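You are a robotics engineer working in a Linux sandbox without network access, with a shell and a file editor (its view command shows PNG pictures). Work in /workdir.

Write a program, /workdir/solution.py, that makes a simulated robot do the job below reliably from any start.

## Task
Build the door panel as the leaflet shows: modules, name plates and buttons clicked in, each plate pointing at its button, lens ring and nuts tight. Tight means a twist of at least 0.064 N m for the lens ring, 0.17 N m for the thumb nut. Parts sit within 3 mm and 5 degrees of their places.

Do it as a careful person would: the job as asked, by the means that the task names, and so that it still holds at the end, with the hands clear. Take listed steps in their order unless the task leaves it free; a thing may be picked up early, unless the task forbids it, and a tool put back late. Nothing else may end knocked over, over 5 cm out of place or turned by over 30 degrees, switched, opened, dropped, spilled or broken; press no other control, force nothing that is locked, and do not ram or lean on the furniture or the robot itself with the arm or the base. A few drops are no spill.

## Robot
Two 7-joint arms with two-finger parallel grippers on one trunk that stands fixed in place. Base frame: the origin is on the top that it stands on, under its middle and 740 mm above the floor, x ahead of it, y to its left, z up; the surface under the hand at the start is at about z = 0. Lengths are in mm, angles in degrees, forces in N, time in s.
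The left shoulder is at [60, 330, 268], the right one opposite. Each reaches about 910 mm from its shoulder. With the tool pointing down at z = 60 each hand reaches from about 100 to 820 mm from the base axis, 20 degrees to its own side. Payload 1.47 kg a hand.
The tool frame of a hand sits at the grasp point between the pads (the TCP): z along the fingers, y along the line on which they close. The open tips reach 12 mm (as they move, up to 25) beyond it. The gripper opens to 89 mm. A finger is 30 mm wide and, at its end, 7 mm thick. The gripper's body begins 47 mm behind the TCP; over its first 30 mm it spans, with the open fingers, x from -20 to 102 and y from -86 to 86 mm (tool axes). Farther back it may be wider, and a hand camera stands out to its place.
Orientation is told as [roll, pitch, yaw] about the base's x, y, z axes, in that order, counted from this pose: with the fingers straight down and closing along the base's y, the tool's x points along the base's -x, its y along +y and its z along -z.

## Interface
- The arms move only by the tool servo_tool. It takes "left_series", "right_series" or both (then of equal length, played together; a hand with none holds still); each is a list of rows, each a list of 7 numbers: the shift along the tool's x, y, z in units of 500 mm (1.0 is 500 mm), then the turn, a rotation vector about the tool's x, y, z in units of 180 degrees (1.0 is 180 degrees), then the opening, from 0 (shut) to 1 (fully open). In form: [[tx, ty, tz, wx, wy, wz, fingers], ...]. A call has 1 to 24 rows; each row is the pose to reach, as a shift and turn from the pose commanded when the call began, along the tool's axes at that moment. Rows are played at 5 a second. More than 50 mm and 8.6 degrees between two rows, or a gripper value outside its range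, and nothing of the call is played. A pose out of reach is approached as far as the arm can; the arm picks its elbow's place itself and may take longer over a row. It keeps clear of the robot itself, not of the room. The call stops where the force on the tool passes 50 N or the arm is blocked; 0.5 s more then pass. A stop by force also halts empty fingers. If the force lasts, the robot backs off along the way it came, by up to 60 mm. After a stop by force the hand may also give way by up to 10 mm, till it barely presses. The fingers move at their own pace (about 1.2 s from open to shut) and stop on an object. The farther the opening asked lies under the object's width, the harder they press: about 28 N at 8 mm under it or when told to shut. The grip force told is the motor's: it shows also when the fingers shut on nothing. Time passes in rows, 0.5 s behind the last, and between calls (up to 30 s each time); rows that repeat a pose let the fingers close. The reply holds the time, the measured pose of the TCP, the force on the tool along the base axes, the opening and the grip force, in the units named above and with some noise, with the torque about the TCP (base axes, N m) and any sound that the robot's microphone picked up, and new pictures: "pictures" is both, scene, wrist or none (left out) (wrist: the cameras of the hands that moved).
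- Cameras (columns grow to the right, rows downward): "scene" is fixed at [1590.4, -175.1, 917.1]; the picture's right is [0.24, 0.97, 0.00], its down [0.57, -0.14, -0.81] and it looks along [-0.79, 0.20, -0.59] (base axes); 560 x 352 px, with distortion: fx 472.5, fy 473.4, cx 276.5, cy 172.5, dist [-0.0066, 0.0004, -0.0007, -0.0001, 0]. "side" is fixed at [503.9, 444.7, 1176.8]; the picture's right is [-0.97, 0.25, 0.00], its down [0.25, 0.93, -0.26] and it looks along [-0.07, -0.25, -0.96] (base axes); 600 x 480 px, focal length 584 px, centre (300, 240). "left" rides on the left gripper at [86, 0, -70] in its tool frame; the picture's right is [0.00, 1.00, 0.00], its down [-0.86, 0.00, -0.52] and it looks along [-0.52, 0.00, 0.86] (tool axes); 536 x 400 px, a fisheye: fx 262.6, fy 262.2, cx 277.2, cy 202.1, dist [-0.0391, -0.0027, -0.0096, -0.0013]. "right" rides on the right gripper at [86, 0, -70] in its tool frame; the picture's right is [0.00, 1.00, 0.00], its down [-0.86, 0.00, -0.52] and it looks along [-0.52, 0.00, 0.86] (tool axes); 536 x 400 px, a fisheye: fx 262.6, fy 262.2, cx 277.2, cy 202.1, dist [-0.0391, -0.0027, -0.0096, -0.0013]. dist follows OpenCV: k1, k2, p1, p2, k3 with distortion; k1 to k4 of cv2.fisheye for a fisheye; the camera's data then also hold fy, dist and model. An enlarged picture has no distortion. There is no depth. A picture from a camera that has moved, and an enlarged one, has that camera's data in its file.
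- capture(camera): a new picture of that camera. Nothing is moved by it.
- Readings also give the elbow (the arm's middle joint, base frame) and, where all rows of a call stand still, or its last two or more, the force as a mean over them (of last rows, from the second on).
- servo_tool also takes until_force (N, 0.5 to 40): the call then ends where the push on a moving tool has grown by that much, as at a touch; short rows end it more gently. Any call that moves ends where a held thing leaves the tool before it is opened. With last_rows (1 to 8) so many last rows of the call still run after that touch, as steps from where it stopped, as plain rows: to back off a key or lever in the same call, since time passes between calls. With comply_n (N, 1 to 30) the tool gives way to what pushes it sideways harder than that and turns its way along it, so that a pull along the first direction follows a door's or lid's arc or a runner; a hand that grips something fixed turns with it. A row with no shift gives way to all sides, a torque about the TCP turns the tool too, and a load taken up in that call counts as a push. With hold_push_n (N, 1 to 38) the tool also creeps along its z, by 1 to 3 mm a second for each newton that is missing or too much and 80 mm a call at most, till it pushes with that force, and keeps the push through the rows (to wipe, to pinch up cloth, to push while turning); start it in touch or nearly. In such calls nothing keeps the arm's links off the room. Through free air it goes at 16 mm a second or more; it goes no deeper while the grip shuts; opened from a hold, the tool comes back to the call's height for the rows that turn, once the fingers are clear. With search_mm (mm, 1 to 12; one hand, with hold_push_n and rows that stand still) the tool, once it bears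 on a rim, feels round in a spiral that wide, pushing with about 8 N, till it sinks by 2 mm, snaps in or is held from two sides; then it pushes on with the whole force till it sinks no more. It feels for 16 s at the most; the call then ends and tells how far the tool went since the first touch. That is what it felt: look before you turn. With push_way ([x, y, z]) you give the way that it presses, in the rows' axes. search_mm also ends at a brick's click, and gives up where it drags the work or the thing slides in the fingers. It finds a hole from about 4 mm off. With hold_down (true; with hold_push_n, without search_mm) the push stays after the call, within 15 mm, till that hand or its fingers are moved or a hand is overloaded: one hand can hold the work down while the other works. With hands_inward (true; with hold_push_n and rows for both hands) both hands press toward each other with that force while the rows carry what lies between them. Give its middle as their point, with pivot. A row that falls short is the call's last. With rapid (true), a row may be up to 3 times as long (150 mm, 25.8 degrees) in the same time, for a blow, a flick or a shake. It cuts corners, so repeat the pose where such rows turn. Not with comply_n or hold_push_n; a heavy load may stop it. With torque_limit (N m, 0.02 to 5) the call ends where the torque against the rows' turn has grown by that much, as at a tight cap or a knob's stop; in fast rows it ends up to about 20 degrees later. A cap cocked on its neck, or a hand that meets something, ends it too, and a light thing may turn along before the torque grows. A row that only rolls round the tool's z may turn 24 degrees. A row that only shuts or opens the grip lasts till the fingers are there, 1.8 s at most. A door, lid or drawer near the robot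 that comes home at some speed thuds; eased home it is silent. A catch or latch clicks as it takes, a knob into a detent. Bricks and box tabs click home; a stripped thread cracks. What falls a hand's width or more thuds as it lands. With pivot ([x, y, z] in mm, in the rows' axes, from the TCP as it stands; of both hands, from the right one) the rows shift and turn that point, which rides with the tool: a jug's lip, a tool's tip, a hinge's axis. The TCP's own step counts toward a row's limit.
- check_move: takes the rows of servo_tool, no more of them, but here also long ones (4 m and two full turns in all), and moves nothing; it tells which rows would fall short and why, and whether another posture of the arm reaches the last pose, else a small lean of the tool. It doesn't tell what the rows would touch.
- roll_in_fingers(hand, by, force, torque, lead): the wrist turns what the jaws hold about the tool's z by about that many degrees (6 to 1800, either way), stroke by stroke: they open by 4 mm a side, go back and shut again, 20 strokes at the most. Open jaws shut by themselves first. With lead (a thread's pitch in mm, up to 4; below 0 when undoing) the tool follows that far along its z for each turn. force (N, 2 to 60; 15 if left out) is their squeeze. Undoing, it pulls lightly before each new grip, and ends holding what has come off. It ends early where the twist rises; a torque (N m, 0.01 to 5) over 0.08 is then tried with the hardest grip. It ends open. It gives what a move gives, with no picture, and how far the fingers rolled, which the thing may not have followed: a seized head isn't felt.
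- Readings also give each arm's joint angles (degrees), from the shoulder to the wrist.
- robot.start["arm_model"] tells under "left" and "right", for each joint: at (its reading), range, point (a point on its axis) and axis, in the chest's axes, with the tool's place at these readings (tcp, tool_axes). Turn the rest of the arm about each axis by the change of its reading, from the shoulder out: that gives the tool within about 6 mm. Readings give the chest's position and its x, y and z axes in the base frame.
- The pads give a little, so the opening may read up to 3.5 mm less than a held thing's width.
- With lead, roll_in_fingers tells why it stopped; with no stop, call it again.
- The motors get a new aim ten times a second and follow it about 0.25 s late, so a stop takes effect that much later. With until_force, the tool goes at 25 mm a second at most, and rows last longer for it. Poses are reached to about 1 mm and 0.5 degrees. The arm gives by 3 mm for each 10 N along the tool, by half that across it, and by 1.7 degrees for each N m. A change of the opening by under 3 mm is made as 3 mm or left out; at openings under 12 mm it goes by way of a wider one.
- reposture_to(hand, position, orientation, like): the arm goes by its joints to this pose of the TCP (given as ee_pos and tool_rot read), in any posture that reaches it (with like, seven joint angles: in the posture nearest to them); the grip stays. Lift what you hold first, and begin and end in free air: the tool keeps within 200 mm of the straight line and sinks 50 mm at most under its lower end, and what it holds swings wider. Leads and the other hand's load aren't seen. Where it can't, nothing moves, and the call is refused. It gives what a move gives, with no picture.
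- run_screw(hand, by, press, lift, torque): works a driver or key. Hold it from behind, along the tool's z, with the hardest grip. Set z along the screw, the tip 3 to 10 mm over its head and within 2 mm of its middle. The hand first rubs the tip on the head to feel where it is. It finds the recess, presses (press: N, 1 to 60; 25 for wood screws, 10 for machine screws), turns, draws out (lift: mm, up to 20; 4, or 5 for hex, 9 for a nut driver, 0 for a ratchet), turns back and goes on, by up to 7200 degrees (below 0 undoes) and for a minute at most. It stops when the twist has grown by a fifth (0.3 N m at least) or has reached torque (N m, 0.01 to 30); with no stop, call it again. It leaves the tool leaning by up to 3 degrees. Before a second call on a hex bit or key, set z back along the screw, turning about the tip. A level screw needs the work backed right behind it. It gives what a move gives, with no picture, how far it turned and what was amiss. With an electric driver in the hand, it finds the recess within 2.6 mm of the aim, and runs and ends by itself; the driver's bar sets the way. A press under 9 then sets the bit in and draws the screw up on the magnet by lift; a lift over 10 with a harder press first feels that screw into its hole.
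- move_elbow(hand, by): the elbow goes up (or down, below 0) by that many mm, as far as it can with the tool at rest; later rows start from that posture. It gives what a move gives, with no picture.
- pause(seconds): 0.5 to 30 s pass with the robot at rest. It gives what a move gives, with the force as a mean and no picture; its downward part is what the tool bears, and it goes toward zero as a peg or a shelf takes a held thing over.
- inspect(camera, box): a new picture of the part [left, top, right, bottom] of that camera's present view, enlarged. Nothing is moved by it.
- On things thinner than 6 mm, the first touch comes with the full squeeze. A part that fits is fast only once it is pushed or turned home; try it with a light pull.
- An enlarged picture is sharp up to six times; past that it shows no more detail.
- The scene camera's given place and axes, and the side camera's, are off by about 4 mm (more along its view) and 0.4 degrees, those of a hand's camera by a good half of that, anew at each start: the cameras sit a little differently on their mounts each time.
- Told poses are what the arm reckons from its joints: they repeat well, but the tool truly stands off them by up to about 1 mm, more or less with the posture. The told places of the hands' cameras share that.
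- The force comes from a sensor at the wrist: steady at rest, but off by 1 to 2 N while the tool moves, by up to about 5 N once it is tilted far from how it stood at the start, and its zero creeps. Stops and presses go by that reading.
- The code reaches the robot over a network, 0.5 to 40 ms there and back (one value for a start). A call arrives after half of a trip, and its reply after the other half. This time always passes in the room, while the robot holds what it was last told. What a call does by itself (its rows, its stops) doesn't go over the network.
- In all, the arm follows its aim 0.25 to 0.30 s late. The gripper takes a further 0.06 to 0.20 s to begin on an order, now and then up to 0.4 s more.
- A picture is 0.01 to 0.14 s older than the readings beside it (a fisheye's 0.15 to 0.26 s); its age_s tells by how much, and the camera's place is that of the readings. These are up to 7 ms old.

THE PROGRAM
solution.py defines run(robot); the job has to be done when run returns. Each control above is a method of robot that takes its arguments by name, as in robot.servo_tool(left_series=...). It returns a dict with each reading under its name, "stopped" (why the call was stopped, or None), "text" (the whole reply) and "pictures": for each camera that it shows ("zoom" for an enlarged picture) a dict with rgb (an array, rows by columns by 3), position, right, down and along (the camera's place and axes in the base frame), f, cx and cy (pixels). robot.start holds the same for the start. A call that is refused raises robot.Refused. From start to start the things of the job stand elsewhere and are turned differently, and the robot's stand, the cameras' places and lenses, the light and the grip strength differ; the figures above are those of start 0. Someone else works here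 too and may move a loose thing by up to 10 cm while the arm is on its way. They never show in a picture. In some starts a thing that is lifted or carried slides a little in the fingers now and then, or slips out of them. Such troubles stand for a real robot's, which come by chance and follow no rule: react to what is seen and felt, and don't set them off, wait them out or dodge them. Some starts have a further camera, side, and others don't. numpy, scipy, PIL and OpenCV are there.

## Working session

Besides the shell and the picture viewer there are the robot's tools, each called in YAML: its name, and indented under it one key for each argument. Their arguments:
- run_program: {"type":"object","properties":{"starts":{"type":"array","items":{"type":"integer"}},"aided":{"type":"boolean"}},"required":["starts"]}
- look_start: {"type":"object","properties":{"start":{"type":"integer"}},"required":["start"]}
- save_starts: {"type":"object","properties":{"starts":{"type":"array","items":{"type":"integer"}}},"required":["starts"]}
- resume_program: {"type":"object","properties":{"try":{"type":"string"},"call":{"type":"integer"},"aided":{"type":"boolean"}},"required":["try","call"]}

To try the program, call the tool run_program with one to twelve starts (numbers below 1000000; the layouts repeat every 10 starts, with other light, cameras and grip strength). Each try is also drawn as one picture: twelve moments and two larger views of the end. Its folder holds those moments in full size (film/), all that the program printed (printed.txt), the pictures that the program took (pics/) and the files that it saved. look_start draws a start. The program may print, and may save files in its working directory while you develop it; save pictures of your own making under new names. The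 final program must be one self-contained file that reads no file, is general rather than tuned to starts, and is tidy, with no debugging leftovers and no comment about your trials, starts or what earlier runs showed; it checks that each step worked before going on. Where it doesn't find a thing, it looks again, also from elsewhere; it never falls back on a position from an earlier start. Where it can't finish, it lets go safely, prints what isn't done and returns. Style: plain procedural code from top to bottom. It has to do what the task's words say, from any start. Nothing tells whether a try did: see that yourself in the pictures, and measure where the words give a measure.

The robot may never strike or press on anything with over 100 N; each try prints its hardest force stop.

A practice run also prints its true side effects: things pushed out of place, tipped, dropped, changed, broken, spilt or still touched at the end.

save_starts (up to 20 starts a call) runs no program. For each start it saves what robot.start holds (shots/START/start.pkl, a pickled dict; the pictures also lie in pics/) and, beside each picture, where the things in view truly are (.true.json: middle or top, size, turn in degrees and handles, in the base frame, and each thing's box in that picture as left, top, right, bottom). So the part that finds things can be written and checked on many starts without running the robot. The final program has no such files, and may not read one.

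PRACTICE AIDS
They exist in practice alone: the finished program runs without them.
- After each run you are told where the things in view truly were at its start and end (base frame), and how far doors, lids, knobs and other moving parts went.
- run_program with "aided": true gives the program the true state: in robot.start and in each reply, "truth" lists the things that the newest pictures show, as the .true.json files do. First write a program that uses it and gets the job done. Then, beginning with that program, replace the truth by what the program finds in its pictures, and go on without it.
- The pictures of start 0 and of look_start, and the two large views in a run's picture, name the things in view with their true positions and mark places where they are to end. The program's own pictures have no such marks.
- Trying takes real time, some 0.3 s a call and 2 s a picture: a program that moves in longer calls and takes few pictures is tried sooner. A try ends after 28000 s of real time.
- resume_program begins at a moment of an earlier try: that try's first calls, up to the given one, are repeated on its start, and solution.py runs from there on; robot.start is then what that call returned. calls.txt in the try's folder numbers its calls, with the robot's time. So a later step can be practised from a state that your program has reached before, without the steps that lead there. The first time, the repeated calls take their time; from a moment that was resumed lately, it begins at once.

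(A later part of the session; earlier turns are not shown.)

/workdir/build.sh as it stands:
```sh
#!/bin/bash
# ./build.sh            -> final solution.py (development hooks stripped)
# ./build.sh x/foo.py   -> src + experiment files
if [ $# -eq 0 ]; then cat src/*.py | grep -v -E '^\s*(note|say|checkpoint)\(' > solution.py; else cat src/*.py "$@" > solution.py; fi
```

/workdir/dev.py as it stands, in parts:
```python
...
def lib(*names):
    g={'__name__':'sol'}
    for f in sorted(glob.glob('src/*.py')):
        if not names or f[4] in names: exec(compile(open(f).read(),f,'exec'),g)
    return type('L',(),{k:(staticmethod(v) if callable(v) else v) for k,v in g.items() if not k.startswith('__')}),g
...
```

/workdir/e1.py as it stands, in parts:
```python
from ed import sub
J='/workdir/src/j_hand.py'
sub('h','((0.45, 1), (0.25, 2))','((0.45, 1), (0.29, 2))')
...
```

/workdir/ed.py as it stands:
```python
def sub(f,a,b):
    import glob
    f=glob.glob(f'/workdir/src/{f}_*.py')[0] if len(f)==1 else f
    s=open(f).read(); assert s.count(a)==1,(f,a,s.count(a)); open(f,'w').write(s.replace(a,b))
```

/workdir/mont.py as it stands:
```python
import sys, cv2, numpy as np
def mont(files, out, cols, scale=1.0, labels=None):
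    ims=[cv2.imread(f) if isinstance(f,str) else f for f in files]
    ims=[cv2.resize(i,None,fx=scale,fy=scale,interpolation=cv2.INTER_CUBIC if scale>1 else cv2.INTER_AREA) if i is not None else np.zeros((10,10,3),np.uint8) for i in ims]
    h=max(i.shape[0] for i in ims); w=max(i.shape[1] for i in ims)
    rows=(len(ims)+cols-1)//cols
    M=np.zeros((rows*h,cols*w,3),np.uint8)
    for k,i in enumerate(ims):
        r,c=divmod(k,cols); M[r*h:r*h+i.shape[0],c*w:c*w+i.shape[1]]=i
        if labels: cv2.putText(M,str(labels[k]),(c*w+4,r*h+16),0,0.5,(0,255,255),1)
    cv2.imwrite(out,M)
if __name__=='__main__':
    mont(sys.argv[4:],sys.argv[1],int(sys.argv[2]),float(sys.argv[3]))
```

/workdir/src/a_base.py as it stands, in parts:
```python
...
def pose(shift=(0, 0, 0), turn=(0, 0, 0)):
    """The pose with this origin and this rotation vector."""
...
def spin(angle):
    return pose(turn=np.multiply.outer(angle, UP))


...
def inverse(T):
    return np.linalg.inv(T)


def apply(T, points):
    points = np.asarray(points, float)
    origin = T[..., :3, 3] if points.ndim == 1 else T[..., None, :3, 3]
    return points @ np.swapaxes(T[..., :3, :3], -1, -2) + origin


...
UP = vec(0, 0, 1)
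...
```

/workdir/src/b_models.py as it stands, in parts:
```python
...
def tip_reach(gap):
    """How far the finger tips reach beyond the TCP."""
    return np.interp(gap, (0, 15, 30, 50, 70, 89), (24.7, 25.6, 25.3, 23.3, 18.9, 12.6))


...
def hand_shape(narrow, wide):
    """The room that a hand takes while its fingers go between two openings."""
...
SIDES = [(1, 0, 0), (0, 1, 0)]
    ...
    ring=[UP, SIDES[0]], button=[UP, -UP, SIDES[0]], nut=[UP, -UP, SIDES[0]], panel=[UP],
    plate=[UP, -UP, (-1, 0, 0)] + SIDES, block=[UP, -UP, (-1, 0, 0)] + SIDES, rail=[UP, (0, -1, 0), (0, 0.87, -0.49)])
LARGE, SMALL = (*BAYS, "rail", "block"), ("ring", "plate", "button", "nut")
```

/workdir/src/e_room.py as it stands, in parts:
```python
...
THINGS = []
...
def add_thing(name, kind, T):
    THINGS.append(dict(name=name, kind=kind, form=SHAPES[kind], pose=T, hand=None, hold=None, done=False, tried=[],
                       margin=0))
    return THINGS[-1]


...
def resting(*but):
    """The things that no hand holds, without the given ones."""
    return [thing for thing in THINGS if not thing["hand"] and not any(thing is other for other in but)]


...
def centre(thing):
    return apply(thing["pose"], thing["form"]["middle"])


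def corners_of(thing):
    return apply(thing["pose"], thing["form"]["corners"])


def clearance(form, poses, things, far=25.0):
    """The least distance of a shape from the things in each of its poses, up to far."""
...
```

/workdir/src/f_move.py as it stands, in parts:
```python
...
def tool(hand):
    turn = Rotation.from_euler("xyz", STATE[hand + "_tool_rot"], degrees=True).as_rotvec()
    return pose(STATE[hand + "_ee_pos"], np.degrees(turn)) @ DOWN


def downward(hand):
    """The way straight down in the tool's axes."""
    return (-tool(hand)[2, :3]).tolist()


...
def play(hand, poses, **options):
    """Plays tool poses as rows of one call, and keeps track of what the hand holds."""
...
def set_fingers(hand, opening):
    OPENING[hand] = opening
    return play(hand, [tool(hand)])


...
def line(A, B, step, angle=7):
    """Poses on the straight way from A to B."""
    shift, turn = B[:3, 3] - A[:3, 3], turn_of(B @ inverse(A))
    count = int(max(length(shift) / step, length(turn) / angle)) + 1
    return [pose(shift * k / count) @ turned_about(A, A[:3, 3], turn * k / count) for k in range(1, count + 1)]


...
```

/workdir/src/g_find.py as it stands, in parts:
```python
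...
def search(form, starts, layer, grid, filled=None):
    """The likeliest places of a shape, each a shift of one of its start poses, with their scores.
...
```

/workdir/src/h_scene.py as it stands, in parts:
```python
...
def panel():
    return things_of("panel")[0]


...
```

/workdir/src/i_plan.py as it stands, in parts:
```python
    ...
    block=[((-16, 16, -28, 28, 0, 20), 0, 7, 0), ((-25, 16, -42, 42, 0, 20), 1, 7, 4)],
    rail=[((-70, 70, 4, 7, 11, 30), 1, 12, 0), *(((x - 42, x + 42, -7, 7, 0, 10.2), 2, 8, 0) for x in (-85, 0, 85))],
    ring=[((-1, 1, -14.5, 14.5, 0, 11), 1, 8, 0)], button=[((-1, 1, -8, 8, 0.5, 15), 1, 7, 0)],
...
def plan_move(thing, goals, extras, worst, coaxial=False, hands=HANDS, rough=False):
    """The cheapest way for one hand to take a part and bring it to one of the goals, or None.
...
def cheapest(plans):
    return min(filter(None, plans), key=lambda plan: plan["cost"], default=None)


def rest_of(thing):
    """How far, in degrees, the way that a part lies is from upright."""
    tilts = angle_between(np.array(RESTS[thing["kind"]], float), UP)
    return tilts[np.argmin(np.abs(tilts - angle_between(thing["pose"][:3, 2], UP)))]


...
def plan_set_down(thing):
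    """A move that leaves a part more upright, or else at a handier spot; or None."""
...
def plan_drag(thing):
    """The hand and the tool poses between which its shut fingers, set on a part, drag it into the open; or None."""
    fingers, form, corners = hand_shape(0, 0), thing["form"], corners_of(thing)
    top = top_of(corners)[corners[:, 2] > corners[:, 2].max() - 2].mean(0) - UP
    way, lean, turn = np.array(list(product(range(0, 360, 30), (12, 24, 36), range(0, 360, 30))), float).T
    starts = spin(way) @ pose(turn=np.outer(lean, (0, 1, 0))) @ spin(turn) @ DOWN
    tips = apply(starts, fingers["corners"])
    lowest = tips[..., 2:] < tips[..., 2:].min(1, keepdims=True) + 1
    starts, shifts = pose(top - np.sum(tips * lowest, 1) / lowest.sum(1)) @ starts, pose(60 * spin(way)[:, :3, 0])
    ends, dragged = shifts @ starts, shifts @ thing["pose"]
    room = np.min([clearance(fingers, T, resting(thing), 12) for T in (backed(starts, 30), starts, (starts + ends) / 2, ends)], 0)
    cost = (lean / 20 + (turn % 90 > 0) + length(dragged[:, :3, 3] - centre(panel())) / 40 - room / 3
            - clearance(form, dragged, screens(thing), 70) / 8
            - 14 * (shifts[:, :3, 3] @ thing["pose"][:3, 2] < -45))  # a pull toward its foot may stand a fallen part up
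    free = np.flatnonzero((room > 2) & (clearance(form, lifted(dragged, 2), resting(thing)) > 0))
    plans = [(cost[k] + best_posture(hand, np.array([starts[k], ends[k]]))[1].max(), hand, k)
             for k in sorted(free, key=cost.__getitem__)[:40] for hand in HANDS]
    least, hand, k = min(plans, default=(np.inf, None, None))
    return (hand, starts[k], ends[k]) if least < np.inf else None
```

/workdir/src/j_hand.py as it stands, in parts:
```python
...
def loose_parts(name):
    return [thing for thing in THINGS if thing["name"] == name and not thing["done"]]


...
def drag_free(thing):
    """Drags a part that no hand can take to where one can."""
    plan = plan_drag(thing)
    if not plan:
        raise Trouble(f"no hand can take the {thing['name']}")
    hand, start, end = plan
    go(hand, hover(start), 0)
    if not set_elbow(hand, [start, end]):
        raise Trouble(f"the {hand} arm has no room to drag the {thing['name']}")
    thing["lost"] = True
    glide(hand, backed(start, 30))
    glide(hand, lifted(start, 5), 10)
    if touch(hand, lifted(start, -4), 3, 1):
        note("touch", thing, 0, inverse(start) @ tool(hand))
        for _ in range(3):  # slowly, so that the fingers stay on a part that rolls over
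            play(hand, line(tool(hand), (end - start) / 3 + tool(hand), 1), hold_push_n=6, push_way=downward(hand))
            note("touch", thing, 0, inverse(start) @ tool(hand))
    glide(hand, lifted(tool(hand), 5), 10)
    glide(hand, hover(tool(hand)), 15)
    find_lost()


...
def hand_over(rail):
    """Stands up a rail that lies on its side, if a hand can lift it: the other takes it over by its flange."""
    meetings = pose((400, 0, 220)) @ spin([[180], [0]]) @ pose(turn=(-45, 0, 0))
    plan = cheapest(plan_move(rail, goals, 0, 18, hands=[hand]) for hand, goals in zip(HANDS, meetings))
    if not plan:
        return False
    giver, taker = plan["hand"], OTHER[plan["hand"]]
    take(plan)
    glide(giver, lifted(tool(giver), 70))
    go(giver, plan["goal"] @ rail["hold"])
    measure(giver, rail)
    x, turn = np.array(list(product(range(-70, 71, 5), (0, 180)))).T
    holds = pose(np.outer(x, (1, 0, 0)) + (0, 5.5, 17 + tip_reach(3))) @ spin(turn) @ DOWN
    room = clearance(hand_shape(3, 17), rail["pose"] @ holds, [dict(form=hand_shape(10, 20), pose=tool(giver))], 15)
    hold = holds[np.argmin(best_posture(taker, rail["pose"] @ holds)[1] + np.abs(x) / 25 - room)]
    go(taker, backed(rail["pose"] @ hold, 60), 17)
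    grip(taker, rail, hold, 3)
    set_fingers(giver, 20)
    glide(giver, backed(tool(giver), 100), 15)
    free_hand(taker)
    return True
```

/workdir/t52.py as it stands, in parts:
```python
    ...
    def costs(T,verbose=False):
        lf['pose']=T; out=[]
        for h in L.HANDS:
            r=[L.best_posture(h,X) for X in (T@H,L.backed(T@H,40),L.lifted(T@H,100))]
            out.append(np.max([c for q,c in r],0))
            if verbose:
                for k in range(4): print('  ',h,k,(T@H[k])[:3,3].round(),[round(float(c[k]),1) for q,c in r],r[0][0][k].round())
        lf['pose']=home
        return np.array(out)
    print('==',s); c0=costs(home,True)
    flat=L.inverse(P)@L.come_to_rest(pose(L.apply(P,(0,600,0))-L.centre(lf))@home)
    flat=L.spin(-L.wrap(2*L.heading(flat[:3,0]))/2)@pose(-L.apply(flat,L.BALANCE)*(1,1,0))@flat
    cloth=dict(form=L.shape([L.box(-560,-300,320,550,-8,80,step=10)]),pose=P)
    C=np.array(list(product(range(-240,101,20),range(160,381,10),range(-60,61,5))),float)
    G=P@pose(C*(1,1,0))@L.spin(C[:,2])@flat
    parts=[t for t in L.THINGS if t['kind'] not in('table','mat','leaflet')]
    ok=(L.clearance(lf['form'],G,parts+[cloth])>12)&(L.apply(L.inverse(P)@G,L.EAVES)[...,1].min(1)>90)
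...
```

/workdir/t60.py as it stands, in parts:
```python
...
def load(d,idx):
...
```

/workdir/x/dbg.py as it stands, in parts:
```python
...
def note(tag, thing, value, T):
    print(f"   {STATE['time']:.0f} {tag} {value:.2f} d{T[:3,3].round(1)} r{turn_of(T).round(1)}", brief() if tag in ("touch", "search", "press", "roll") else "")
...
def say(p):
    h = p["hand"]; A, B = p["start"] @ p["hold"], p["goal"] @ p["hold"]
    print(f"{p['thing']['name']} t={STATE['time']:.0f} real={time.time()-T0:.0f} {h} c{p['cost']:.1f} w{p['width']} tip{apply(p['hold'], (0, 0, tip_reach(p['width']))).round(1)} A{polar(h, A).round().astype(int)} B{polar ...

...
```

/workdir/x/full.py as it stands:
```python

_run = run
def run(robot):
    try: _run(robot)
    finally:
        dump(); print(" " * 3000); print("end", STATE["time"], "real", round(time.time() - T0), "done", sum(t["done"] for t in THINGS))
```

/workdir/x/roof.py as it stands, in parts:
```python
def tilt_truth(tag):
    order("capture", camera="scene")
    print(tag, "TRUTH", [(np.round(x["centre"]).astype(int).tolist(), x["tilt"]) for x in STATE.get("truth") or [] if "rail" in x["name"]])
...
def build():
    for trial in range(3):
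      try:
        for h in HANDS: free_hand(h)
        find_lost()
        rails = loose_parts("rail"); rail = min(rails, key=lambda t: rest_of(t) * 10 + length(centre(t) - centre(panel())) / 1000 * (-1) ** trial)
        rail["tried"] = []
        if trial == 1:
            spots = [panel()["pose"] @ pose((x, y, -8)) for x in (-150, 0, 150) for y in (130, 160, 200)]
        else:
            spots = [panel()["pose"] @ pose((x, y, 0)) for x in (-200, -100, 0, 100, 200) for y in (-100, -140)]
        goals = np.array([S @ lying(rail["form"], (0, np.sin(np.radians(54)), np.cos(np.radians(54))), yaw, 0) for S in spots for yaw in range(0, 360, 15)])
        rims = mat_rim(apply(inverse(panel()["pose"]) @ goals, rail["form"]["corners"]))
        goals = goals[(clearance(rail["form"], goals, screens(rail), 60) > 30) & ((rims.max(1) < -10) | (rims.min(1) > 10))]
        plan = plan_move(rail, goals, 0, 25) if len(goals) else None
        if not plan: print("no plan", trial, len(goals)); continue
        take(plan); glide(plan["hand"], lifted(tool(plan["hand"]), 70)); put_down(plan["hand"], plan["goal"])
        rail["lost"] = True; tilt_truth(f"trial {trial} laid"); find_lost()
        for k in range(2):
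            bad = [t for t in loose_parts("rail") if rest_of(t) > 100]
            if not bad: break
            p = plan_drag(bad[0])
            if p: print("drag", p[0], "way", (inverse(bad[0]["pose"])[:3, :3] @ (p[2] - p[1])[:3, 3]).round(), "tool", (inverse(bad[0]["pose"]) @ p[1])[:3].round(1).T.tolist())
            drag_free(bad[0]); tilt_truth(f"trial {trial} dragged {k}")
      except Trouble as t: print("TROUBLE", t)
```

```bash
cd /workdir && python3 - <<'E'
from ed import sub
J='/workdir/src/j_hand.py'
sub('b','''    plate=[UP, -UP, (-1, 0, 0)] + SIDES, block=[UP, -UP, (-1, 0, 0)] + SIDES, rail=[UP, (0, -1, 0), (0, 0.87, -0.49)])''',
'''    plate=[UP, -UP, (-1, 0, 0)] + SIDES, block=[UP, -UP, (-1, 0, 0)] + SIDES,
    rail=[UP, (0, -1, 0), (0, 1, 0), (0, 0.87, -0.49)])''')
sub('i','''    rail=[((-70, 70, 4, 7, 11, 30), 1, 12, 0), *(((x - 42, x + 42, -7, 7, 0, 10.2), 2, 8, 0) for x in (-85, 0, 85))],''',
'''    rail=[((-70, 70, 4, 7, 11, 30), 1, 12, 0), ((-60, 60, -3, 7, 0, 30.1), 2, 9, 2),
          *(((x - 42, x + 42, -7, 7, 0, 10.2), 2, 8, 0) for x in (-85, 0, 85))],''')
sub('i','''    """The hand and the tool poses between which its shut fingers, set on a part, drag it into the open; or None."""
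    fingers, form, corners = hand_shape(0, 0), thing["form"], corners_of(thing)
''','''    """The hand and the tool poses between which its shut fingers, set on a part, drag it into the open; or None.

    A rail that lies like a roof needs only a short pull toward its foot, which rolls it onto its side.
    """
    fingers, form, corners = hand_shape(0, 0), thing["form"], corners_of(thing)
    far = 12 if thing["kind"] == "rail" and rest_of(thing) > 100 else 60
''')
sub('i','pose(60 * spin(way)[:, :3, 0])','pose(far * spin(way)[:, :3, 0])')
sub('i','''- 14 * (shifts[:, :3, 3] @ thing["pose"][:3, 2] < -45))  # a pull toward its foot may stand a fallen part up''','''- 14 * (shifts[:, :3, 3] @ thing["pose"][:3, 2] < -0.75 * far))''')
sub(J,'''        for _ in range(3):  # slowly, so that the fingers stay on a part that rolls over
            play(hand, line(tool(hand), (end - start) / 3 + tool(hand), 1), hold_push_n=6, push_way=downward(hand))
            note("touch", thing, 0, inverse(start) @ tool(hand))
''','''        play(hand, np.linspace(0, end - start, 21) + tool(hand), hold_push_n=6, push_way=downward(hand))
        note("touch", thing, 0, tool(hand) @ inverse(start))
''')
sub(J,'''spin([[180], [0]]) @ pose(turn=(-45, 0, 0))
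''','''spin([[180], [0]]) @ pose(turn=(-45, 0, 0)) @ spin([0, 180])
''')
sub(J,'''    room = clearance(hand_shape(3, 17), rail["pose"] @ holds, [dict(form=hand_shape(10, 20), pose=tool(giver))], 15)
''','''    giving = dict(form=hand_shape(plan["width"], plan["width"] + 10), pose=tool(giver))
    room = clearance(hand_shape(3, 17), rail["pose"] @ holds, [giving], 15)
''')
sub(J,'set_fingers(giver, 20)','set_fingers(giver, plan["width"] + 10)')
s=open('x/roof.py').read()
a=s.index('        for k in range(2):'); b=s.index('      except Trouble')
s=s[:a]+'''        for k in range(4):
            bad = [t for t in loose_parts("rail") if rest_of(t) > 45]
            if not bad: break
            if hand_over(bad[0]): tilt_truth(f"trial {trial} handed {k}"); continue
            p = plan_set_down(bad[0])
            if p: print("set down plan"); say(p)
            p = plan_drag(bad[0])
            if p: print("drag", p[0], "way", (inverse(bad[0]["pose"])[:3, :3] @ (p[2] - p[1])[:3, 3]).round(), "tool", (inverse(bad[0]["pose"]) @ p[1])[:3].round(1).T.tolist())
            drag_free(bad[0]); tilt_truth(f"trial {trial} dragged {k}")
'''+s[b:]
s=s.replace('for y in (130, 160, 200)]','for y in (130, 160, 200, 240)]').replace('> 30)','> 20)')
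open('x/roof.py','w').write(s)
E
./build.sh x/dbg.py x/roof.py x/full.py
cat > t84.py <<'E'
# plans for fallen rails in the layouts of run 041
from dev import *
import time,sys,re
np.set_printoptions(suppress=True,linewidth=200)
for d in sys.argv[1:]:
    L,g=lib(); start=int(re.search(r'start(\d+)',d)[1])
    class R: pass
    R.start=pickle.load(open(f'shots/{start%10}/start.pkl','rb')); g['begin'](R); L.THINGS.clear()
    for n,k,T in pickle.load(open(d+'/things.pkl','rb'))[0]: L.add_thing(n,k,T)
    for t in L.loose_parts('rail'):
        if L.rest_of(t)>45:
            m=L.pose((400, 0, 220)) @ L.spin([[180], [0]]) @ L.pose(turn=(-45, 0, 0)) @ L.spin([0, 180]); t0=time.time()
            p=L.cheapest(L.plan_move(t, goals, 0, 18, hands=[hand]) for hand, goals in zip(L.HANDS, m))
            print(d,t['pose'][2,:3].round(2),p and (p['hand'],round(p['cost'],1),p['width'],L.apply(p['hold'],(0,0,L.tip_reach(p['width']))).round(1),p['hold'][:3,2].round(2)),round(time.time()-t0,1))
            q=L.plan_drag(t); print('   drag',q and (q[0],(L.inverse(t['pose'])[:3,:3]@(q[2]-q[1])[:3,3]).round(),(L.inverse(t['pose'])@q[1])[:3].round(1).T.tolist()))
E
python3 t84.py runs/041_*
```

```text
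runs/041_start140 [-0. -1.  0.] ('left', np.float64(2.7), 10, array([0. , 1.8, 5.1]), array([0., 1., 0.])) 1.1
   drag ('left', array([-58.,  -0., -15.]), [[-0.3, 0.0, 1.0], [0.9, -0.2, 0.2], [0.2, 1.0, 0.1], [1.7, -32.6, 5.5]])
runs/041_start140 [ 0.    0.87 -0.49] None 0.7
   drag ('left', array([  3.,  -6., -10.]), [[-0.3, 0.6, 0.7], [-1.0, -0.1, -0.2], [-0.1, -0.8, 0.7], [-2.8, 35.8, -4.8]])
runs/041_start141 [ 0.    1.   -0.01] ('right', np.float64(4.7), 30, array([ 0. , -1.8, 15.1]), array([ 0., -1.,  0.])) 1.5
   drag ('left', array([-58.,  -0., -16.]), [[-0.9, -0.2, -0.3], [0.3, -0.0, -1.0], [0.2, -1.0, 0.1], [10.0, 34.6, 15.2]])
runs/041_start143 [0.   0.98 0.2 ] ('right', np.float64(5.9), 30, array([ 0. , -0.3, 15.1]), array([ 0., -1.,  0.])) 1.4
   drag ('left', array([-60.,  -0.,   0.]), [[-1.0, -0.2, -0.0], [-0.0, 0.2, -1.0], [0.2, -1.0, -0.2], [10.3, 33.9, 35.5]])
runs/041_start146 [-0.    0.87 -0.49] None 0.7
   drag ('left', array([  3.,  -6., -10.]), [[-0.3, 0.6, 0.7], [-1.0, -0.1, -0.2], [-0.1, -0.8, 0.7], [-2.8, 35.8, -4.8]])
runs/041_start146 [-0.    0.87 -0.49] None 0.7
   drag ('left', array([  0.,  -6., -10.]), [[0.0, -0.7, -0.8], [1.0, 0.0, 0.0], [-0.0, -0.8, 0.7], [-0.1, 36.0, -4.5]])
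runs/041_start147 [-0.    1.   -0.04] ('right', np.float64(4.8), 30, array([ 0. , -1.8, 15.1]), array([ 0., -1.,  0.])) 1.6
   drag ('left', array([-58.,  -1., -17.]), [[-0.9, -0.2, -0.3], [0.3, -0.0, -1.0], [0.2, -1.0, 0.1], [9.8, 35.3, 14.5]])
runs/041_start147 [0. 1. 0.] ('right', np.float64(4.8), 30, array([ 0. , -3.3, 15.1]), array([ 0., -1.,  0.])) 0.8
   drag ('right', array([-50.,   0.,  33.]), [[-0.8, -0.2, 0.5], [-0.6, 0.0, -0.8], [0.2, -1.0, -0.1], [8.6, 34.6, 6.9]])
runs/041_start149 [ 0.    1.   -0.03] ('right', np.float64(4.8), 30, array([ 0. , -1.8, 15.1]), array([ 0., -1.,  0.])) 1.5
   drag ('left', array([-58.,   0.,  15.]), [[-0.3, -0.0, -1.0], [0.9, 0.2, -0.3], [0.2, -1.0, -0.0], [1.7, 32.9, 11.5]])
```

```bash
cd /workdir && python3 - <<'E'
from ed import sub
sub('i','''    far = 12 if thing["kind"] == "rail" and rest_of(thing) > 100 else 60
''','''    far, leans = (12, [0]) if thing["kind"] == "rail" and rest_of(thing) > 100 else (60, [12, 24, 36])
''')
sub('i','product(range(0, 360, 30), (12, 24, 36), range(0, 360, 30))','product(range(0, 360, 30), leans, range(0, 360, 30))')
sub('i','(turn % 90 > 0)','(turn % 180 > 0)')
E
./build.sh x/dbg.py x/roof.py x/full.py; python3 t84.py runs/041_start14[06]
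```

```text
runs/041_start140 [-0. -1.  0.] ('left', np.float64(2.7), 10, array([0. , 1.8, 5.1]), array([0., 1., 0.])) 1.1
   drag ('left', array([-58.,  -0., -15.]), [[-0.9, 0.2, -0.2], [-0.3, 0.0, 1.0], [0.2, 1.0, 0.1], [10.0, -34.4, 7.7]])
runs/041_start140 [ 0.    0.87 -0.49] None 0.7
   drag ('left', array([  3.,  -6., -10.]), [[-0.3, 0.5, 0.8], [-1.0, -0.1, -0.2], [-0.0, -0.9, 0.5], [0.0, 28.5, -12.1]])
runs/041_start146 [-0.    0.87 -0.49] None 0.7
   drag ('left', array([  3.,  -6., -10.]), [[-0.3, 0.5, 0.8], [-1.0, -0.1, -0.2], [0.0, -0.9, 0.5], [-0.0, 28.5, -12.1]])
runs/041_start146 [-0.    0.87 -0.49] None 0.7
   drag ('right', array([ 6., -5., -9.]), [[-0.5, 0.4, 0.8], [-0.9, -0.2, -0.4], [0.0, -0.9, 0.5], [-0.0, 28.5, -12.1]])
```

run_program:
  starts: [140,141,146,147,149]
  aided: true

```text
start 140: the program ran to its end; ended at 719 s after 502 calls; force stops 0; side effects: none; picture: runs/042_start140/film.png
truly, at the start (base frame, mm): side rail middle [494.0, 70.0, 23.0], turned 135.0 degrees; end block middle [174.0, 449.0, 10.0], turned -173.0 degrees; side rail middle [603.0, 110.0, 20.0], turned 147.0 degrees; end block middle [403.0, 329.0, 10.0], turned -125.0 degrees; camera module middle [550.0, -263.0, 24.0], turned -177.0 degrees; speaker module middle [724.0, -294.0, 19.0], turned 144.0 degrees; reader module middle [625.0, -130.0, 23.0], turned 138.0 degrees; lens ring middle [718.0, -204.0, 14.0], turned 111.0 degrees; white name plate middle [146.0, 178.0, 16.0], turned 90.0 degrees; call button middle [300.0, 153.0, 16.0], turned 153.0 degrees; yellow name plate middle [237.0, 131.0, 16.0], turned 135.0 degrees; call button middle [244.0, 186.0, 16.0], turned 96.0 degrees; green name plate middle [85.0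, 6.0, 8.0], turned 23.0 degrees; call button middle [167.0, 259.0, 16.0], turned -46.0 degrees; thumb nut middle [211.0, 317.0, 16.0], turned -88.0 degrees; thumb nut middle [236.0, 356.0, 16.0], turned 149.0 degrees
truly, at the end (base frame, mm): side rail middle [534.0, 53.0, 23.0], turned 155.0 degrees; end block middle [174.0, 449.0, 10.0], turned -173.0 degrees; side rail middle [603.0, 111.0, 20.0], turned 147.0 degrees; end block middle [403.0, 329.0, 10.0], turned -125.0 degrees; camera module middle [549.0, -264.0, 24.0], turned -177.0 degrees; speaker module middle [724.0, -294.0, 19.0], turned 144.0 degrees; reader module middle [625.0, -130.0, 23.0], turned 138.0 degrees; lens ring middle [718.0, -203.0, 14.0], turned 111.0 degrees; white name plate middle [146.0, 178.0, 16.0], turned 90.0 degrees; call button middle [300.0, 153.0, 16.0], turned 153.0 degrees; yellow name plate middle [237.0, 131.0, 16.0], turned 135.0 degrees; call button middle [244.0, 186.0, 16.0], turned 96.0 degrees; green name plate middle [85.0, 6.0, 8.0], turned 23.0 degrees; call button middle [167.0, 259.0, 16.0], turned -46.0 degrees; thumb nut middle [211.0, 317.0, 16.0], turned -88.0 degrees; thumb nut middle [236.0, 356.0, 16.0], turned 149.0 degrees
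                                                                                                                                                                                                                                                                                                                                                                                                                                                                                                                                                                                                                                                                                                                                                                                                                                                                                                                                                                                                                                                                                                                                                                                                                                                                                                                                                                                                                                                                                                                                                                                                                                                                                                                                                                                                                                                                                                                                                                                                                                                                                                                                                                                                                                                                                                                                                                                                                                                                                                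                                                                        
end 719.0 real 1037 done 0

start 141: the program crashed; ended at 827 s after 541 calls; force stops 0; side effects: panel rail1 is still touched; picture: runs/042_start141/film.png
truly, at the start (base frame, mm): side rail middle [494.0, 70.0, 23.0], turned 135.0 degrees; end block middle [410.0, 304.0, 16.0], turned 123.0 degrees; side rail middle [610.0, 72.0, 23.0], turned -26.0 degrees; end block middle [291.0, 303.0, 18.0], turned 135.0 degrees; camera module middle [580.0, -191.0, 26.0], turned 135.0 degrees; speaker module middle [500.0, -300.0, 15.0], turned 2.0 degrees; reader module middle [641.0, -119.0, 23.0], turned -149.0 degrees; lens ring middle [701.0, -214.0, 14.0], turned -59.0 degrees; white name plate middle [65.0, 210.0, 9.0], turned 65.0 degrees; call button middle [290.0, 167.0, 16.0], turned 42.0 degrees; yellow name plate middle [237.0, 131.0, 16.0], turned 135.0 degrees; call button middle [242.0, 257.0, 16.0], turned -54.0 degrees; green name plate middle [194.0, 173.0, 16.0], turned 135.0 degrees; call button middle [151.0, 269.0, 16.0], turned -112.0 degrees; thumb nut middle [228.0, 313.0, 16.0], turned -117.0 degrees; thumb nut middle [258.0, 415.0, 11.0], turned -141.0 degrees
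truly, at the end (base frame, mm): side rail middle [506.0, 82.0, 23.0], turned 115.0 degrees; end block middle [410.0, 304.0, 16.0], turned 123.0 degrees; side rail middle [264.0, 180.0, 125.0], turned 175.0 degrees; end block middle [291.0, 303.0, 18.0], turned 135.0 degrees; camera module middle [580.0, -191.0, 26.0], turned 135.0 degrees; speaker module middle [500.0, -300.0, 15.0], turned 2.0 degrees; reader module middle [641.0, -119.0, 23.0], turned -149.0 degrees; lens ring middle [701.0, -214.0, 14.0], turned -59.0 degrees; white name plate middle [65.0, 210.0, 9.0], turned 65.0 degrees; call button middle [290.0, 167.0, 16.0], turned 42.0 degrees; yellow name plate middle [237.0, 131.0, 16.0], turned 135.0 degrees; call button middle [243.0, 257.0, 16.0], turned -54.0 degrees; green name plate middle [194.0, 173.0, 16.0], turned 135.0 degrees; call button middle [151.0, 269.0, 16.0], turned -112.0 degrees; thumb nut middle [228.0, 313.0, 16.0], turned -117.0 degrees; thumb nut middle [258.0, 415.0, 11.0], turned -141.0 degrees
                                                                                                                                                                                                                                                                                                                                                                                                                                                                                                                                                                                                                                                                                                                                                                                                                                                                                                                                                                                                                                                                                                                                                                                                                                                                                                                                                                                                  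                                                                                                                            
end 826.7 real 1125 done 0
Traceback (most recent call last):
  File "solution.py", line 2306, in run
    try: _run(robot)
         ~~~~^^^^^^^
  File "solution.py", line 2194, in run
    free_hand(hand)
    ~~~~~~~~~^^^^^^
  File "solution.py", line 1763, in free_hand
    put_down(hand, goals[np.argmin(costs)])
                         ~~~~~~~~~^^^^^^^
ValueError: attempt to get argmin of an empty sequence

start 146: the program ran to its end; ended at 705 s after 469 calls; force stops 0; side effects: none; picture: runs/042_start146/film.png
truly, at the start (base frame, mm): side rail middle [333.0, 146.0, 23.0], turned 138.0 degrees; end block middle [350.0, 321.0, 10.0], turned -137.0 degrees; side rail middle [641.0, -44.0, 23.0], turned -76.0 degrees; end block middle [500.0, 155.0, 13.0], turned -146.0 degrees; camera module middle [458.0, -393.0, 18.0], turned -147.0 degrees; speaker module middle [791.0, -363.0, 15.0], turned -176.0 degrees; reader module middle [640.0, -227.0, 23.0], turned 91.0 degrees; lens ring middle [728.0, -247.0, 14.0], turned 135.0 degrees; white name plate middle [139.0, 145.0, 16.0], turned -43.0 degrees; call button middle [283.0, 106.0, 16.0], turned 135.0 degrees; yellow name plate middle [237.0, 60.0, 16.0], turned 135.0 degrees; call button middle [240.0, 149.0, 16.0], turned 135.0 degrees; green name plate middle [182.0, 93.0, 16.0], turned -103.0 degrees; call button middle [180.0, 208.0, 16.0], turned -148.0 degrees; thumb nut middle [223.0, 258.0, 16.0], turned 135.0 degrees; thumb nut middle [196.0, 317.0, 8.0], turned 117.0 degrees
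truly, at the end (base frame, mm): side rail middle [333.0, 146.0, 23.0], turned 138.0 degrees; end block middle [350.0, 321.0, 10.0], turned -137.0 degrees; side rail middle [506.0, 12.0, 23.0], turned 115.0 degrees; end block middle [501.0, 155.0, 13.0], turned -146.0 degrees; camera module middle [458.0, -393.0, 18.0], turned -147.0 degrees; speaker module middle [791.0, -363.0, 15.0], turned -176.0 degrees; reader module middle [640.0, -227.0, 23.0], turned 91.0 degrees; lens ring middle [728.0, -247.0, 14.0], turned 135.0 degrees; white name plate middle [139.0, 145.0, 16.0], turned -43.0 degrees; call button middle [283.0, 106.0, 16.0], turned 135.0 degrees; yellow name plate middle [237.0, 60.0, 16.0], turned 135.0 degrees; call button middle [240.0, 149.0, 16.0], turned 135.0 degrees; green name plate middle [182.0, 93.0, 16.0], turned -103.0 degrees; call button middle [180.0, 208.0, 16.0], turned -148.0 degrees; thumb nut middle [223.0, 258.0, 16.0], turned 135.0 degrees; thumb nut middle [196.0, 317.0, 8.0], turned 117.0 degrees
                                                                                                                                                                                                                                                                                                                                                                                                                                                                                                                                                                                                                                                                                                                                                                                                                                                                                                                                                                                                                                                                                                                                                                                                                                                                                                                                                                                               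                                                                                                                                                                                                                                                                                                                                                                                                                                                                                                                                                                                                                                                                                                                                                                                                                                                                                                                                                                                                                                                                                                                                                                         
end 704.8 real 1007 done 0

start 147: the program ran to its end; ended at 751 s after 503 calls; force stops 0; side effects: none; picture: runs/042_start147/film.png
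truly, at the start (base frame, mm): side rail middle [494.0, 70.0, 23.0], turned 135.0 degrees; end block middle [444.0, 246.0, 18.0], turned -61.0 degrees; side rail middle [572.0, 110.0, 23.0], turned 112.0 degrees; end block middle [291.0, 303.0, 18.0], turned 135.0 degrees; camera module middle [580.0, -191.0, 26.0], turned 135.0 degrees; speaker module middle [635.0, -242.0, 23.0], turned -100.0 degrees; reader module middle [753.0, -88.0, 23.0], turned 122.0 degrees; lens ring middle [690.0, -161.0, 14.0], turned 45.0 degrees; white name plate middle [69.0, 124.0, 8.0], turned 36.0 degrees; call button middle [271.0, 182.0, 16.0], turned -165.0 degrees; yellow name plate middle [293.0, 141.0, 16.0], turned -70.0 degrees; call button middle [240.0, 219.0, 16.0], turned 135.0 degrees; green name plate middle [182.0, 182.0, 16.0], turned 63.0 degrees; call button middle [203.0, 291.0, 16.0], turned -154.0 degrees; thumb nut middle [221.0, 344.0, 16.0], turned 45.0 degrees; thumb nut middle [243.0, 382.0, 16.0], turned -15.0 degrees
truly, at the end (base frame, mm): side rail middle [506.0, 81.0, 23.0], turned 135.0 degrees; end block middle [444.0, 246.0, 18.0], turned -61.0 degrees; side rail middle [648.0, -60.0, 29.0], turned -65.0 degrees; end block middle [291.0, 303.0, 18.0], turned 135.0 degrees; camera module middle [580.0, -191.0, 26.0], turned 135.0 degrees; speaker module middle [635.0, -242.0, 23.0], turned -100.0 degrees; reader module middle [753.0, -88.0, 23.0], turned 122.0 degrees; lens ring middle [690.0, -161.0, 14.0], turned 45.0 degrees; white name plate middle [69.0, 124.0, 8.0], turned 36.0 degrees; call button middle [272.0, 182.0, 16.0], turned -165.0 degrees; yellow name plate middle [293.0, 141.0, 16.0], turned -70.0 degrees; call button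 middle [240.0, 219.0, 16.0], turned 135.0 degrees; green name plate middle [182.0, 182.0, 16.0], turned 63.0 degrees; call button middle [203.0, 291.0, 16.0], turned -154.0 degrees; thumb nut middle [221.0, 344.0, 16.0], turned 45.0 degrees; thumb nut middle [243.0, 382.0, 16.0], turned -15.0 degrees
                                                                                                                                                                                                                                                                                                                                                                                                                                                                                                                                                                                                                                                                                                                                                                                                                                                                                                                                                                                                                                                                                                                                                                                                                                                                                                                                                                                                                                                                                                                                                                                                                                                                                                                                                                                                                                                                                                                                                                                                                                                                                                                                                                                 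                                                                                                                                                                                                                                                                                                                                                                                       
end 751.2 real 1091 done 0

start 149: the program crashed; ended at 798 s after 477 calls; force stops 0; side effects: panel rail1 is still touched; picture: runs/042_start149/film.png
truly, at the start (base frame, mm): side rail middle [494.0, -1.0, 23.0], turned 135.0 degrees; end block middle [403.0, 152.0, 18.0], turned -58.0 degrees; side rail middle [634.0, 16.0, 20.0], turned -60.0 degrees; end block middle [375.0, 252.0, 17.0], turned 167.0 degrees; camera module middle [601.0, -272.0, 26.0], turned -95.0 degrees; speaker module middle [685.0, -437.0, 15.0], turned -50.0 degrees; reader module middle [749.0, -152.0, 23.0], turned -77.0 degrees; lens ring middle [716.0, -257.0, 14.0], turned 22.0 degrees; white name plate middle [102.0, 193.0, 12.0], turned 77.0 degrees; call button middle [285.0, 127.0, 16.0], turned -154.0 degrees; yellow name plate middle [237.0, 60.0, 16.0], turned 135.0 degrees; call button middle [220.0, 161.0, 16.0], turned -171.0 degrees; green name plate middle [103.0, -15.0, 8.0], turned -16.0 degrees; call button middle [193.0, 221.0, 16.0], turned -114.0 degrees; thumb nut middle [223.0, 258.0, 16.0], turned 135.0 degrees; thumb nut middle [207.0, 390.0, 8.0], turned 118.0 degrees
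truly, at the end (base frame, mm): side rail middle [540.0, -75.0, 12.0], turned 136.0 degrees; end block middle [403.0, 152.0, 18.0], turned -57.0 degrees; side rail middle [236.0, 139.0, 126.0], turned 95.0 degrees; end block middle [375.0, 252.0, 17.0], turned 167.0 degrees; camera module middle [601.0, -272.0, 26.0], turned -95.0 degrees; speaker module middle [685.0, -437.0, 15.0], turned -50.0 degrees; reader module middle [749.0, -152.0, 23.0], turned -77.0 degrees; lens ring middle [716.0, -257.0, 14.0], turned 22.0 degrees; white name plate middle [101.0, 193.0, 12.0], turned 77.0 degrees; call button middle [285.0, 127.0, 16.0], turned -154.0 degrees; yellow name plate middle [237.0, 60.0, 16.0], turned 135.0 degrees; call button middle [220.0, 161.0, 16.0], turned -171.0 degrees; green name plate middle [103.0, -15.0, 8.0], turned -16.0 degrees; call button middle [193.0, 221.0, 16.0], turned -114.0 degrees; thumb nut middle [223.0, 258.0, 16.0], turned 135.0 degrees; thumb nut middle [207.0, 390.0, 8.0], turned 118.0 degrees
                                                                                                                                                                                                                                                                                                                                                                                                                                                                                                                                                                                                                                                                                                                                                                                                                                                                                                                                                                                                                                                                                                                                                                                                                                                                                                                                                                                                  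                                                                                                                            
end 797.7 real 1103 done 0
Traceback (most recent call last):
  File "solution.py", line 2306, in run
    try: _run(robot)
         ~~~~^^^^^^^
  File "solution.py", line 2194, in run
    free_hand(hand)
    ~~~~~~~~~^^^^^^
  File "solution.py", line 1763, in free_hand
    put_down(hand, goals[np.argmin(costs)])
                         ~~~~~~~~~^^^^^^^
ValueError: attempt to get argmin of an empty sequence
```

```bash
cd /workdir && for d in runs/042_*; do echo == $d; grep -E "TRUTH|^drag|TROUBLE|no plan|tumbled|STOP|set down" $d/printed.txt | sed -E 's/ +/ /g; s/ tool .*//' | cut -c1-150; done
```

```text
== runs/042_start140
trial 0 laid TRUTH [([358, 222, 12], 118), ([603, 110, 20], 9)]
drag right way [ 0. -6. -10.]
trial 0 dragged 0 TRUTH [([357, 219, 15], 90), ([603, 111, 20], 9)]
trial 0 handed 1 TRUTH [([534, 53, 23], 0), ([603, 111, 20], 9)]
no plan 1 6
trial 2 laid TRUTH [([360, 223, 12], 118), ([603, 111, 20], 9)]
drag right way [ 6. -5. -9.]
trial 2 dragged 0 TRUTH [([358, 220, 15], 90), ([603, 111, 20], 9)]
trial 2 handed 1 TRUTH [([534, 53, 23], 0), ([603, 111, 20], 9)]
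== runs/042_start141
trial 0 laid TRUTH [([433, 151, 12], 118), ([610, 72, 23], 0)]
drag left way [ -3. -6. -10.]
trial 0 dragged 0 TRUTH [([431, 149, 15], 90), ([610, 71, 23], 0)]
TROUBLE the rail slipped out of the fingers
TROUBLE the rail is not where it was
trial 2 laid TRUTH [([438, 157, 12], 118), ([656, -49, 12], 118)]
drag left way [ -3. -6. -10.]
trial 2 dragged 0 TRUTH [([436, 155, 15], 90), ([656, -49, 12], 118)]
drag left way [ -3. -6. -10.]
trial 2 dragged 1 TRUTH [([436, 155, 15], 90), ([658, -48, 15], 90)]
trial 2 handed 2 TRUTH [([506, 82, 23], 0), ([658, -48, 15], 90)]
TROUBLE something lies where the rail was to be put
== runs/042_start146
trial 0 laid TRUTH [([333, 146, 23], 0), ([392, 178, 12], 118)]
drag right way [ -3. -6. -10.]
trial 0 dragged 0 TRUTH [([333, 146, 23], 0), ([390, 176, 15], 90)]
trial 0 handed 1 TRUTH [([333, 146, 23], 0), ([505, 12, 23], 0)]
no plan 1 7
trial 2 laid TRUTH [([333, 146, 23], 0), ([533, 37, 12], 118)]
drag left way [ -3. -6. -10.]
trial 2 dragged 0 TRUTH [([333, 146, 23], 0), ([531, 35, 15], 90)]
trial 2 handed 1 TRUTH [([333, 146, 23], 0), ([506, 12, 23], 0)]
== runs/042_start147
trial 0 laid TRUTH [([434, 150, 12], 118), ([572, 110, 23], 0)]
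drag left way [ -3. -6. -10.]
trial 0 dragged 0 TRUTH [([432, 148, 15], 90), ([572, 110, 23], 0)]
trial 0 handed 1 TRUTH [([478, 110, 23], 0), ([572, 110, 23], 0)]
trial 1 laid TRUTH [([478, 110, 23], 0), ([396, -242, 7], 90)]
trial 1 handed 0 TRUTH [([478, 110, 23], 0), ([648, -60, 29], 3)]
trial 2 laid TRUTH [([504, 79, 12], 118), ([648, -60, 29], 3)]
drag left way [ 3. -6. -10.]
trial 2 dragged 0 TRUTH [([502, 77, 15], 90), ([648, -60, 29], 3)]
trial 2 handed 1 TRUTH [([506, 81, 23], 0), ([648, -60, 29], 3)]
== runs/042_start149
trial 0 laid TRUTH [([504, 9, 12], 118), ([634, 16, 20], 7)]
drag left way [ -3. -6. -10.]
trial 0 dragged 0 TRUTH [([503, 7, 15], 90), ([634, 16, 20], 7)]
TROUBLE the fingers did not close on the rail
no plan 1 7
trial 2 laid TRUTH [([540, -75, 12], 118), ([532, 36, 12], 118)]
drag left way [8. 4. 8.]
trial 2 dragged 0 TRUTH [([540, -75, 12], 118), ([532, 36, 12], 118)]
drag left way [ -3. -6. -10.]
trial 2 dragged 1 TRUTH [([540, -75, 12], 118), ([530, 34, 15], 90)]
drag left way [8. 4. 8.]
trial 2 dragged 2 TRUTH [([540, -75, 12], 118), ([530, 34, 15], 90)]
TROUBLE something lies where the rail was to be put
```

```bash
cd /workdir && cat lg.py | head -20; ./lg.py runs/042_start141 690 830 | cut -c1-170; echo; ./lg.py runs/042_start149 330 420 | cut -c1-170;  ./lg.py runs/042_start149 700 800 | cut -c1-170; echo; ./lg.py runs/042_start141 340 420 | cut -c1-170
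```

```text
#!/usr/bin/env python3
# ./lg.py RUN_DIR [t0 [t1]] : compact log; with times, all notes in that span
import sys,re
L=[l.rstrip() for l in open(sys.argv[1]+'/printed.txt') if l.strip()]; a=[float(x) for x in sys.argv[2:]]+[1e9]; t=0; ref=0; out=[]
for l in L:
    m=re.match(r'\s+(\d+) (\D+?) (-?[\d.]+) d\[(.*?)\]',l) or re.search(r' t=(\d+)',l)
    if m: t=float(m[1])
    if len(a)>1 and not a[0]<=t<=a[1]: continue
    if l.startswith('   refused'):
        ref+=1
        if ref==1: out.append(l[:125])
        continue
    if ref>1: out.append(f'   (+{ref-1} refused)')
    ref=0
    if len(a)==1 and m and m.lastindex==4:
        d=[float(x) for x in m[4].split()]; k=m[2]; v=float(m[3]); lat=(d[0]**2+d[1]**2)**.5
        if k=='confirm' and v>.4 and lat<2.5 or k=='grip' and abs(v)<2.5 or k=='in hand' and v>.33 and lat<1.3 and abs(d[2])<1.5 or k=='panel' and v>.15 or k=='seated' and v>.3 and lat<1 or k=='touch' or k=='press' and 'limit' not in l or k=='roll' and 'TIGHT' not in l: continue
        if k=='search': out[-1]+=' +S' if 'it sank' in l else ' +S?'+l[l.find('d['):][:16]; continue
        if k=='roll': out[-1]+=' R'+re.search(r'rolled: (\S+)',l)[1]; continue
        if k=='press': out[-1]+=' LIM'+re.search(r'limit at (\d+)',l)[1]; continue
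   705 rail 0.42 d[669.6 -36.6 15. ] r[ 84.9 -35.1 -35.1]
trial 2 dragged 1 TRUTH [([436, 155, 15], 90), ([658, -48, 15], 90)]
rail t=705 left c7.5 w30 A[-25 415 37 0 0 160] B[-44 470 246 -33 -31 44]
   732 confirm 0.57 d[-0.5 -0. 0.3] r[-0. 0. 0.1]
   737 grip 0.00 d[ 0.4 -0.3 -0.5] r[ 0.3 -0.3 0. ]
   743 in hand 0.55 d[0.1 0.1 0. ] r[ 0. -0.3 0.1]
   751 grip 0.20 d[-0.7 0.6 -0.1] r[-0.2 -0.3 -0.2]
   774 in hand 0.39 d[ 1.4 -0.2 0.1] r[-0. -2.8 0.2]
trial 2 handed 2 TRUTH [([506, 82, 23], 0), ([658, -48, 15], 90)]
rail t=784 right c5.9 w30 A[ 25 662 37 0 0 110] B[ 44 470 246 33 -31 -44]
   787 confirm 0.57 d[-1.1 0. 1.3] r[0. 0.1 0.1]
   793 grip 0.00 d[0.5 0.2 0.1] r[-0.5 -0.1 0.3]
   799 in hand 0.39 d[-0. -0. 0.] r[-0. 0. -0.]
   812 grip 0.20 d[ 0.4 -0.8 0.3] r[-0.1 0.1 0. ]
   821 in hand 0.43 d[0. 0.1 0.4] r[ 0. -0.4 0.1]
TROUBLE something lies where the rail was to be put
end 826.7 real 1125 done 0
Traceback (most recent call last):
  File "solution.py", line 2306, in run
    try: _run(robot)
         ~~~~^^^^^^^
  File "solution.py", line 2194, in run
    free_hand(hand)
    ~~~~~~~~~^^^^^^
  File "solution.py", line 1763, in free_hand
    put_down(hand, goals[np.argmin(costs)])
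                         ~~~~~~~~~^^^^^^^
ValueError: attempt to get argmin of an empty sequence

   334 touch 0.00 d[-0.1 -0. 1.8] r[-0.2 -0.1 0.1] row 10 : TOUCH F[0.7, -0.1, -0.3]
   339 touch 0.00 d[-5.1 -8.7 -6.7] r[-0. -0.2 -0.1] F[0.5, 3.2, 5.2]
   376 rail 0.41 d[491.3 -4.1 17.2] r[ 44.4 109.8 93.9]
trial 0 dragged 0 TRUTH [([503, 7, 15], 90), ([634, 16, 20], 7)]
rail t=376 right c5.8 w30 A[ 37 559 40 -2 9 -82] B[ 44 469 248 33 -31 -44]
   411 confirm 0.43 d[-0.3 0. 0.1] r[0. 0.1 0. ]
   416 grip -9.60 d[ 0.1 -0.3 -0.2] r[-0.1 0.3 0.1]
TROUBLE the fingers did not close on the rail
   713 touch 0.00 d[ 0.3 -0.2 1.8] r[ 0.1 -0.1 0. ] row 10 : TOUCH F[1.0, 0.1, -0.4]
   718 touch 0.00 d[ 0.1 10. -4.2] r[-0.4 -0.2 -0.2] F[-1.3, -2.6, 7.1]
   742 rail 0.42 d[530.3 -84.4 18.4] r[ 48. 120.7 84.9]
trial 2 dragged 2 TRUTH [([540, -75, 12], 118), ([530, 34, 15], 90)]
rail t=742 right c4.4 w30 A[ 38 594 37 0 0 -82] B[ 44 471 246 33 -31 -44]
   760 confirm 0.53 d[-1. 0. 0.5] r[0. 0.2 0.1]
   765 grip -0.10 d[0.4 0.1 0.1] r[-0.1 0.1 0. ]
   770 in hand 0.58 d[-0. -0. -0.] r[-0. 0.1 -0. ]
   782 grip -0.30 d[-0.5 -0. -0.2] r[ 0.1 -0.1 0. ]
   792 in hand 0.41 d[0.2 0. 0.7] r[ 0. -0.7 0. ]
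TROUBLE something lies where the rail was to be put
end 797.7 real 1103 done 0
Traceback (most recent call last):
  File "solution.py", line 2306, in run
    try: _run(robot)
         ~~~~^^^^^^^
  File "solution.py", line 2194, in run
    free_hand(hand)
    ~~~~~~~~~^^^^^^
  File "solution.py", line 1763, in free_hand
    put_down(hand, goals[np.argmin(costs)])
                         ~~~~~~~~~^^^^^^^
ValueError: attempt to get argmin of an empty sequence

   358 confirm 0.44 d[-1.3 0. -0.3] r[ 0. -0. 0.]
   363 grip 0.00 d[ 0.3 -0.2 -0.4] r[-0.3 -0.3 0.1]
TROUBLE the rail slipped out of the fingers
```

```bash
cd /workdir && cat > t85.py <<'E'
from dev import *
np.set_printoptions(suppress=True,linewidth=200)
d='runs/042_start149'; L,g=lib()
class R: pass
R.start=pickle.load(open('shots/9/start.pkl','rb')); g['begin'](R); L.THINGS.clear()
for n,k,T in pickle.load(open(d+'/things.pkl','rb'))[0]: L.add_thing(n,k,T)
t=[t for t in L.loose_parts('rail') if L.rest_of(t)>100][0]
print(t['pose'].round(2), L.corners_of(t)[:,2].round(1))
for o in L.resting(t): print(o['name'], L.clearance(t['form'],t['pose'][None],[o]).round(1), end='; ')
print(L.apply(L.inverse(L.panel()['pose']),L.centre(t)))
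E
python3 t85.py
```

```text
[[ -0.73   0.23   0.65 530.27]
 [  0.69   0.25   0.68 -84.44]
 [ -0.     0.94  -0.34  18.43]
 [  0.     0.     0.     1.  ]] [12.3 11.4 24.5 25.5  8.9  7.9 21.1 22.1 19.2 18.3 21.1 22.  12.5 11.6 14.4 15.3]
table [7.9]; trunk [25.]; left arm [25.]; right arm [25.]; leaflet [25.]; panel [13.4]; mat [-0.1]; reader [25.]; camera [25.]; speaker [25.]; block [25.]; block [25.]; rail [25.]; [-84.42769695 -79.33943209   5.38075734]
```

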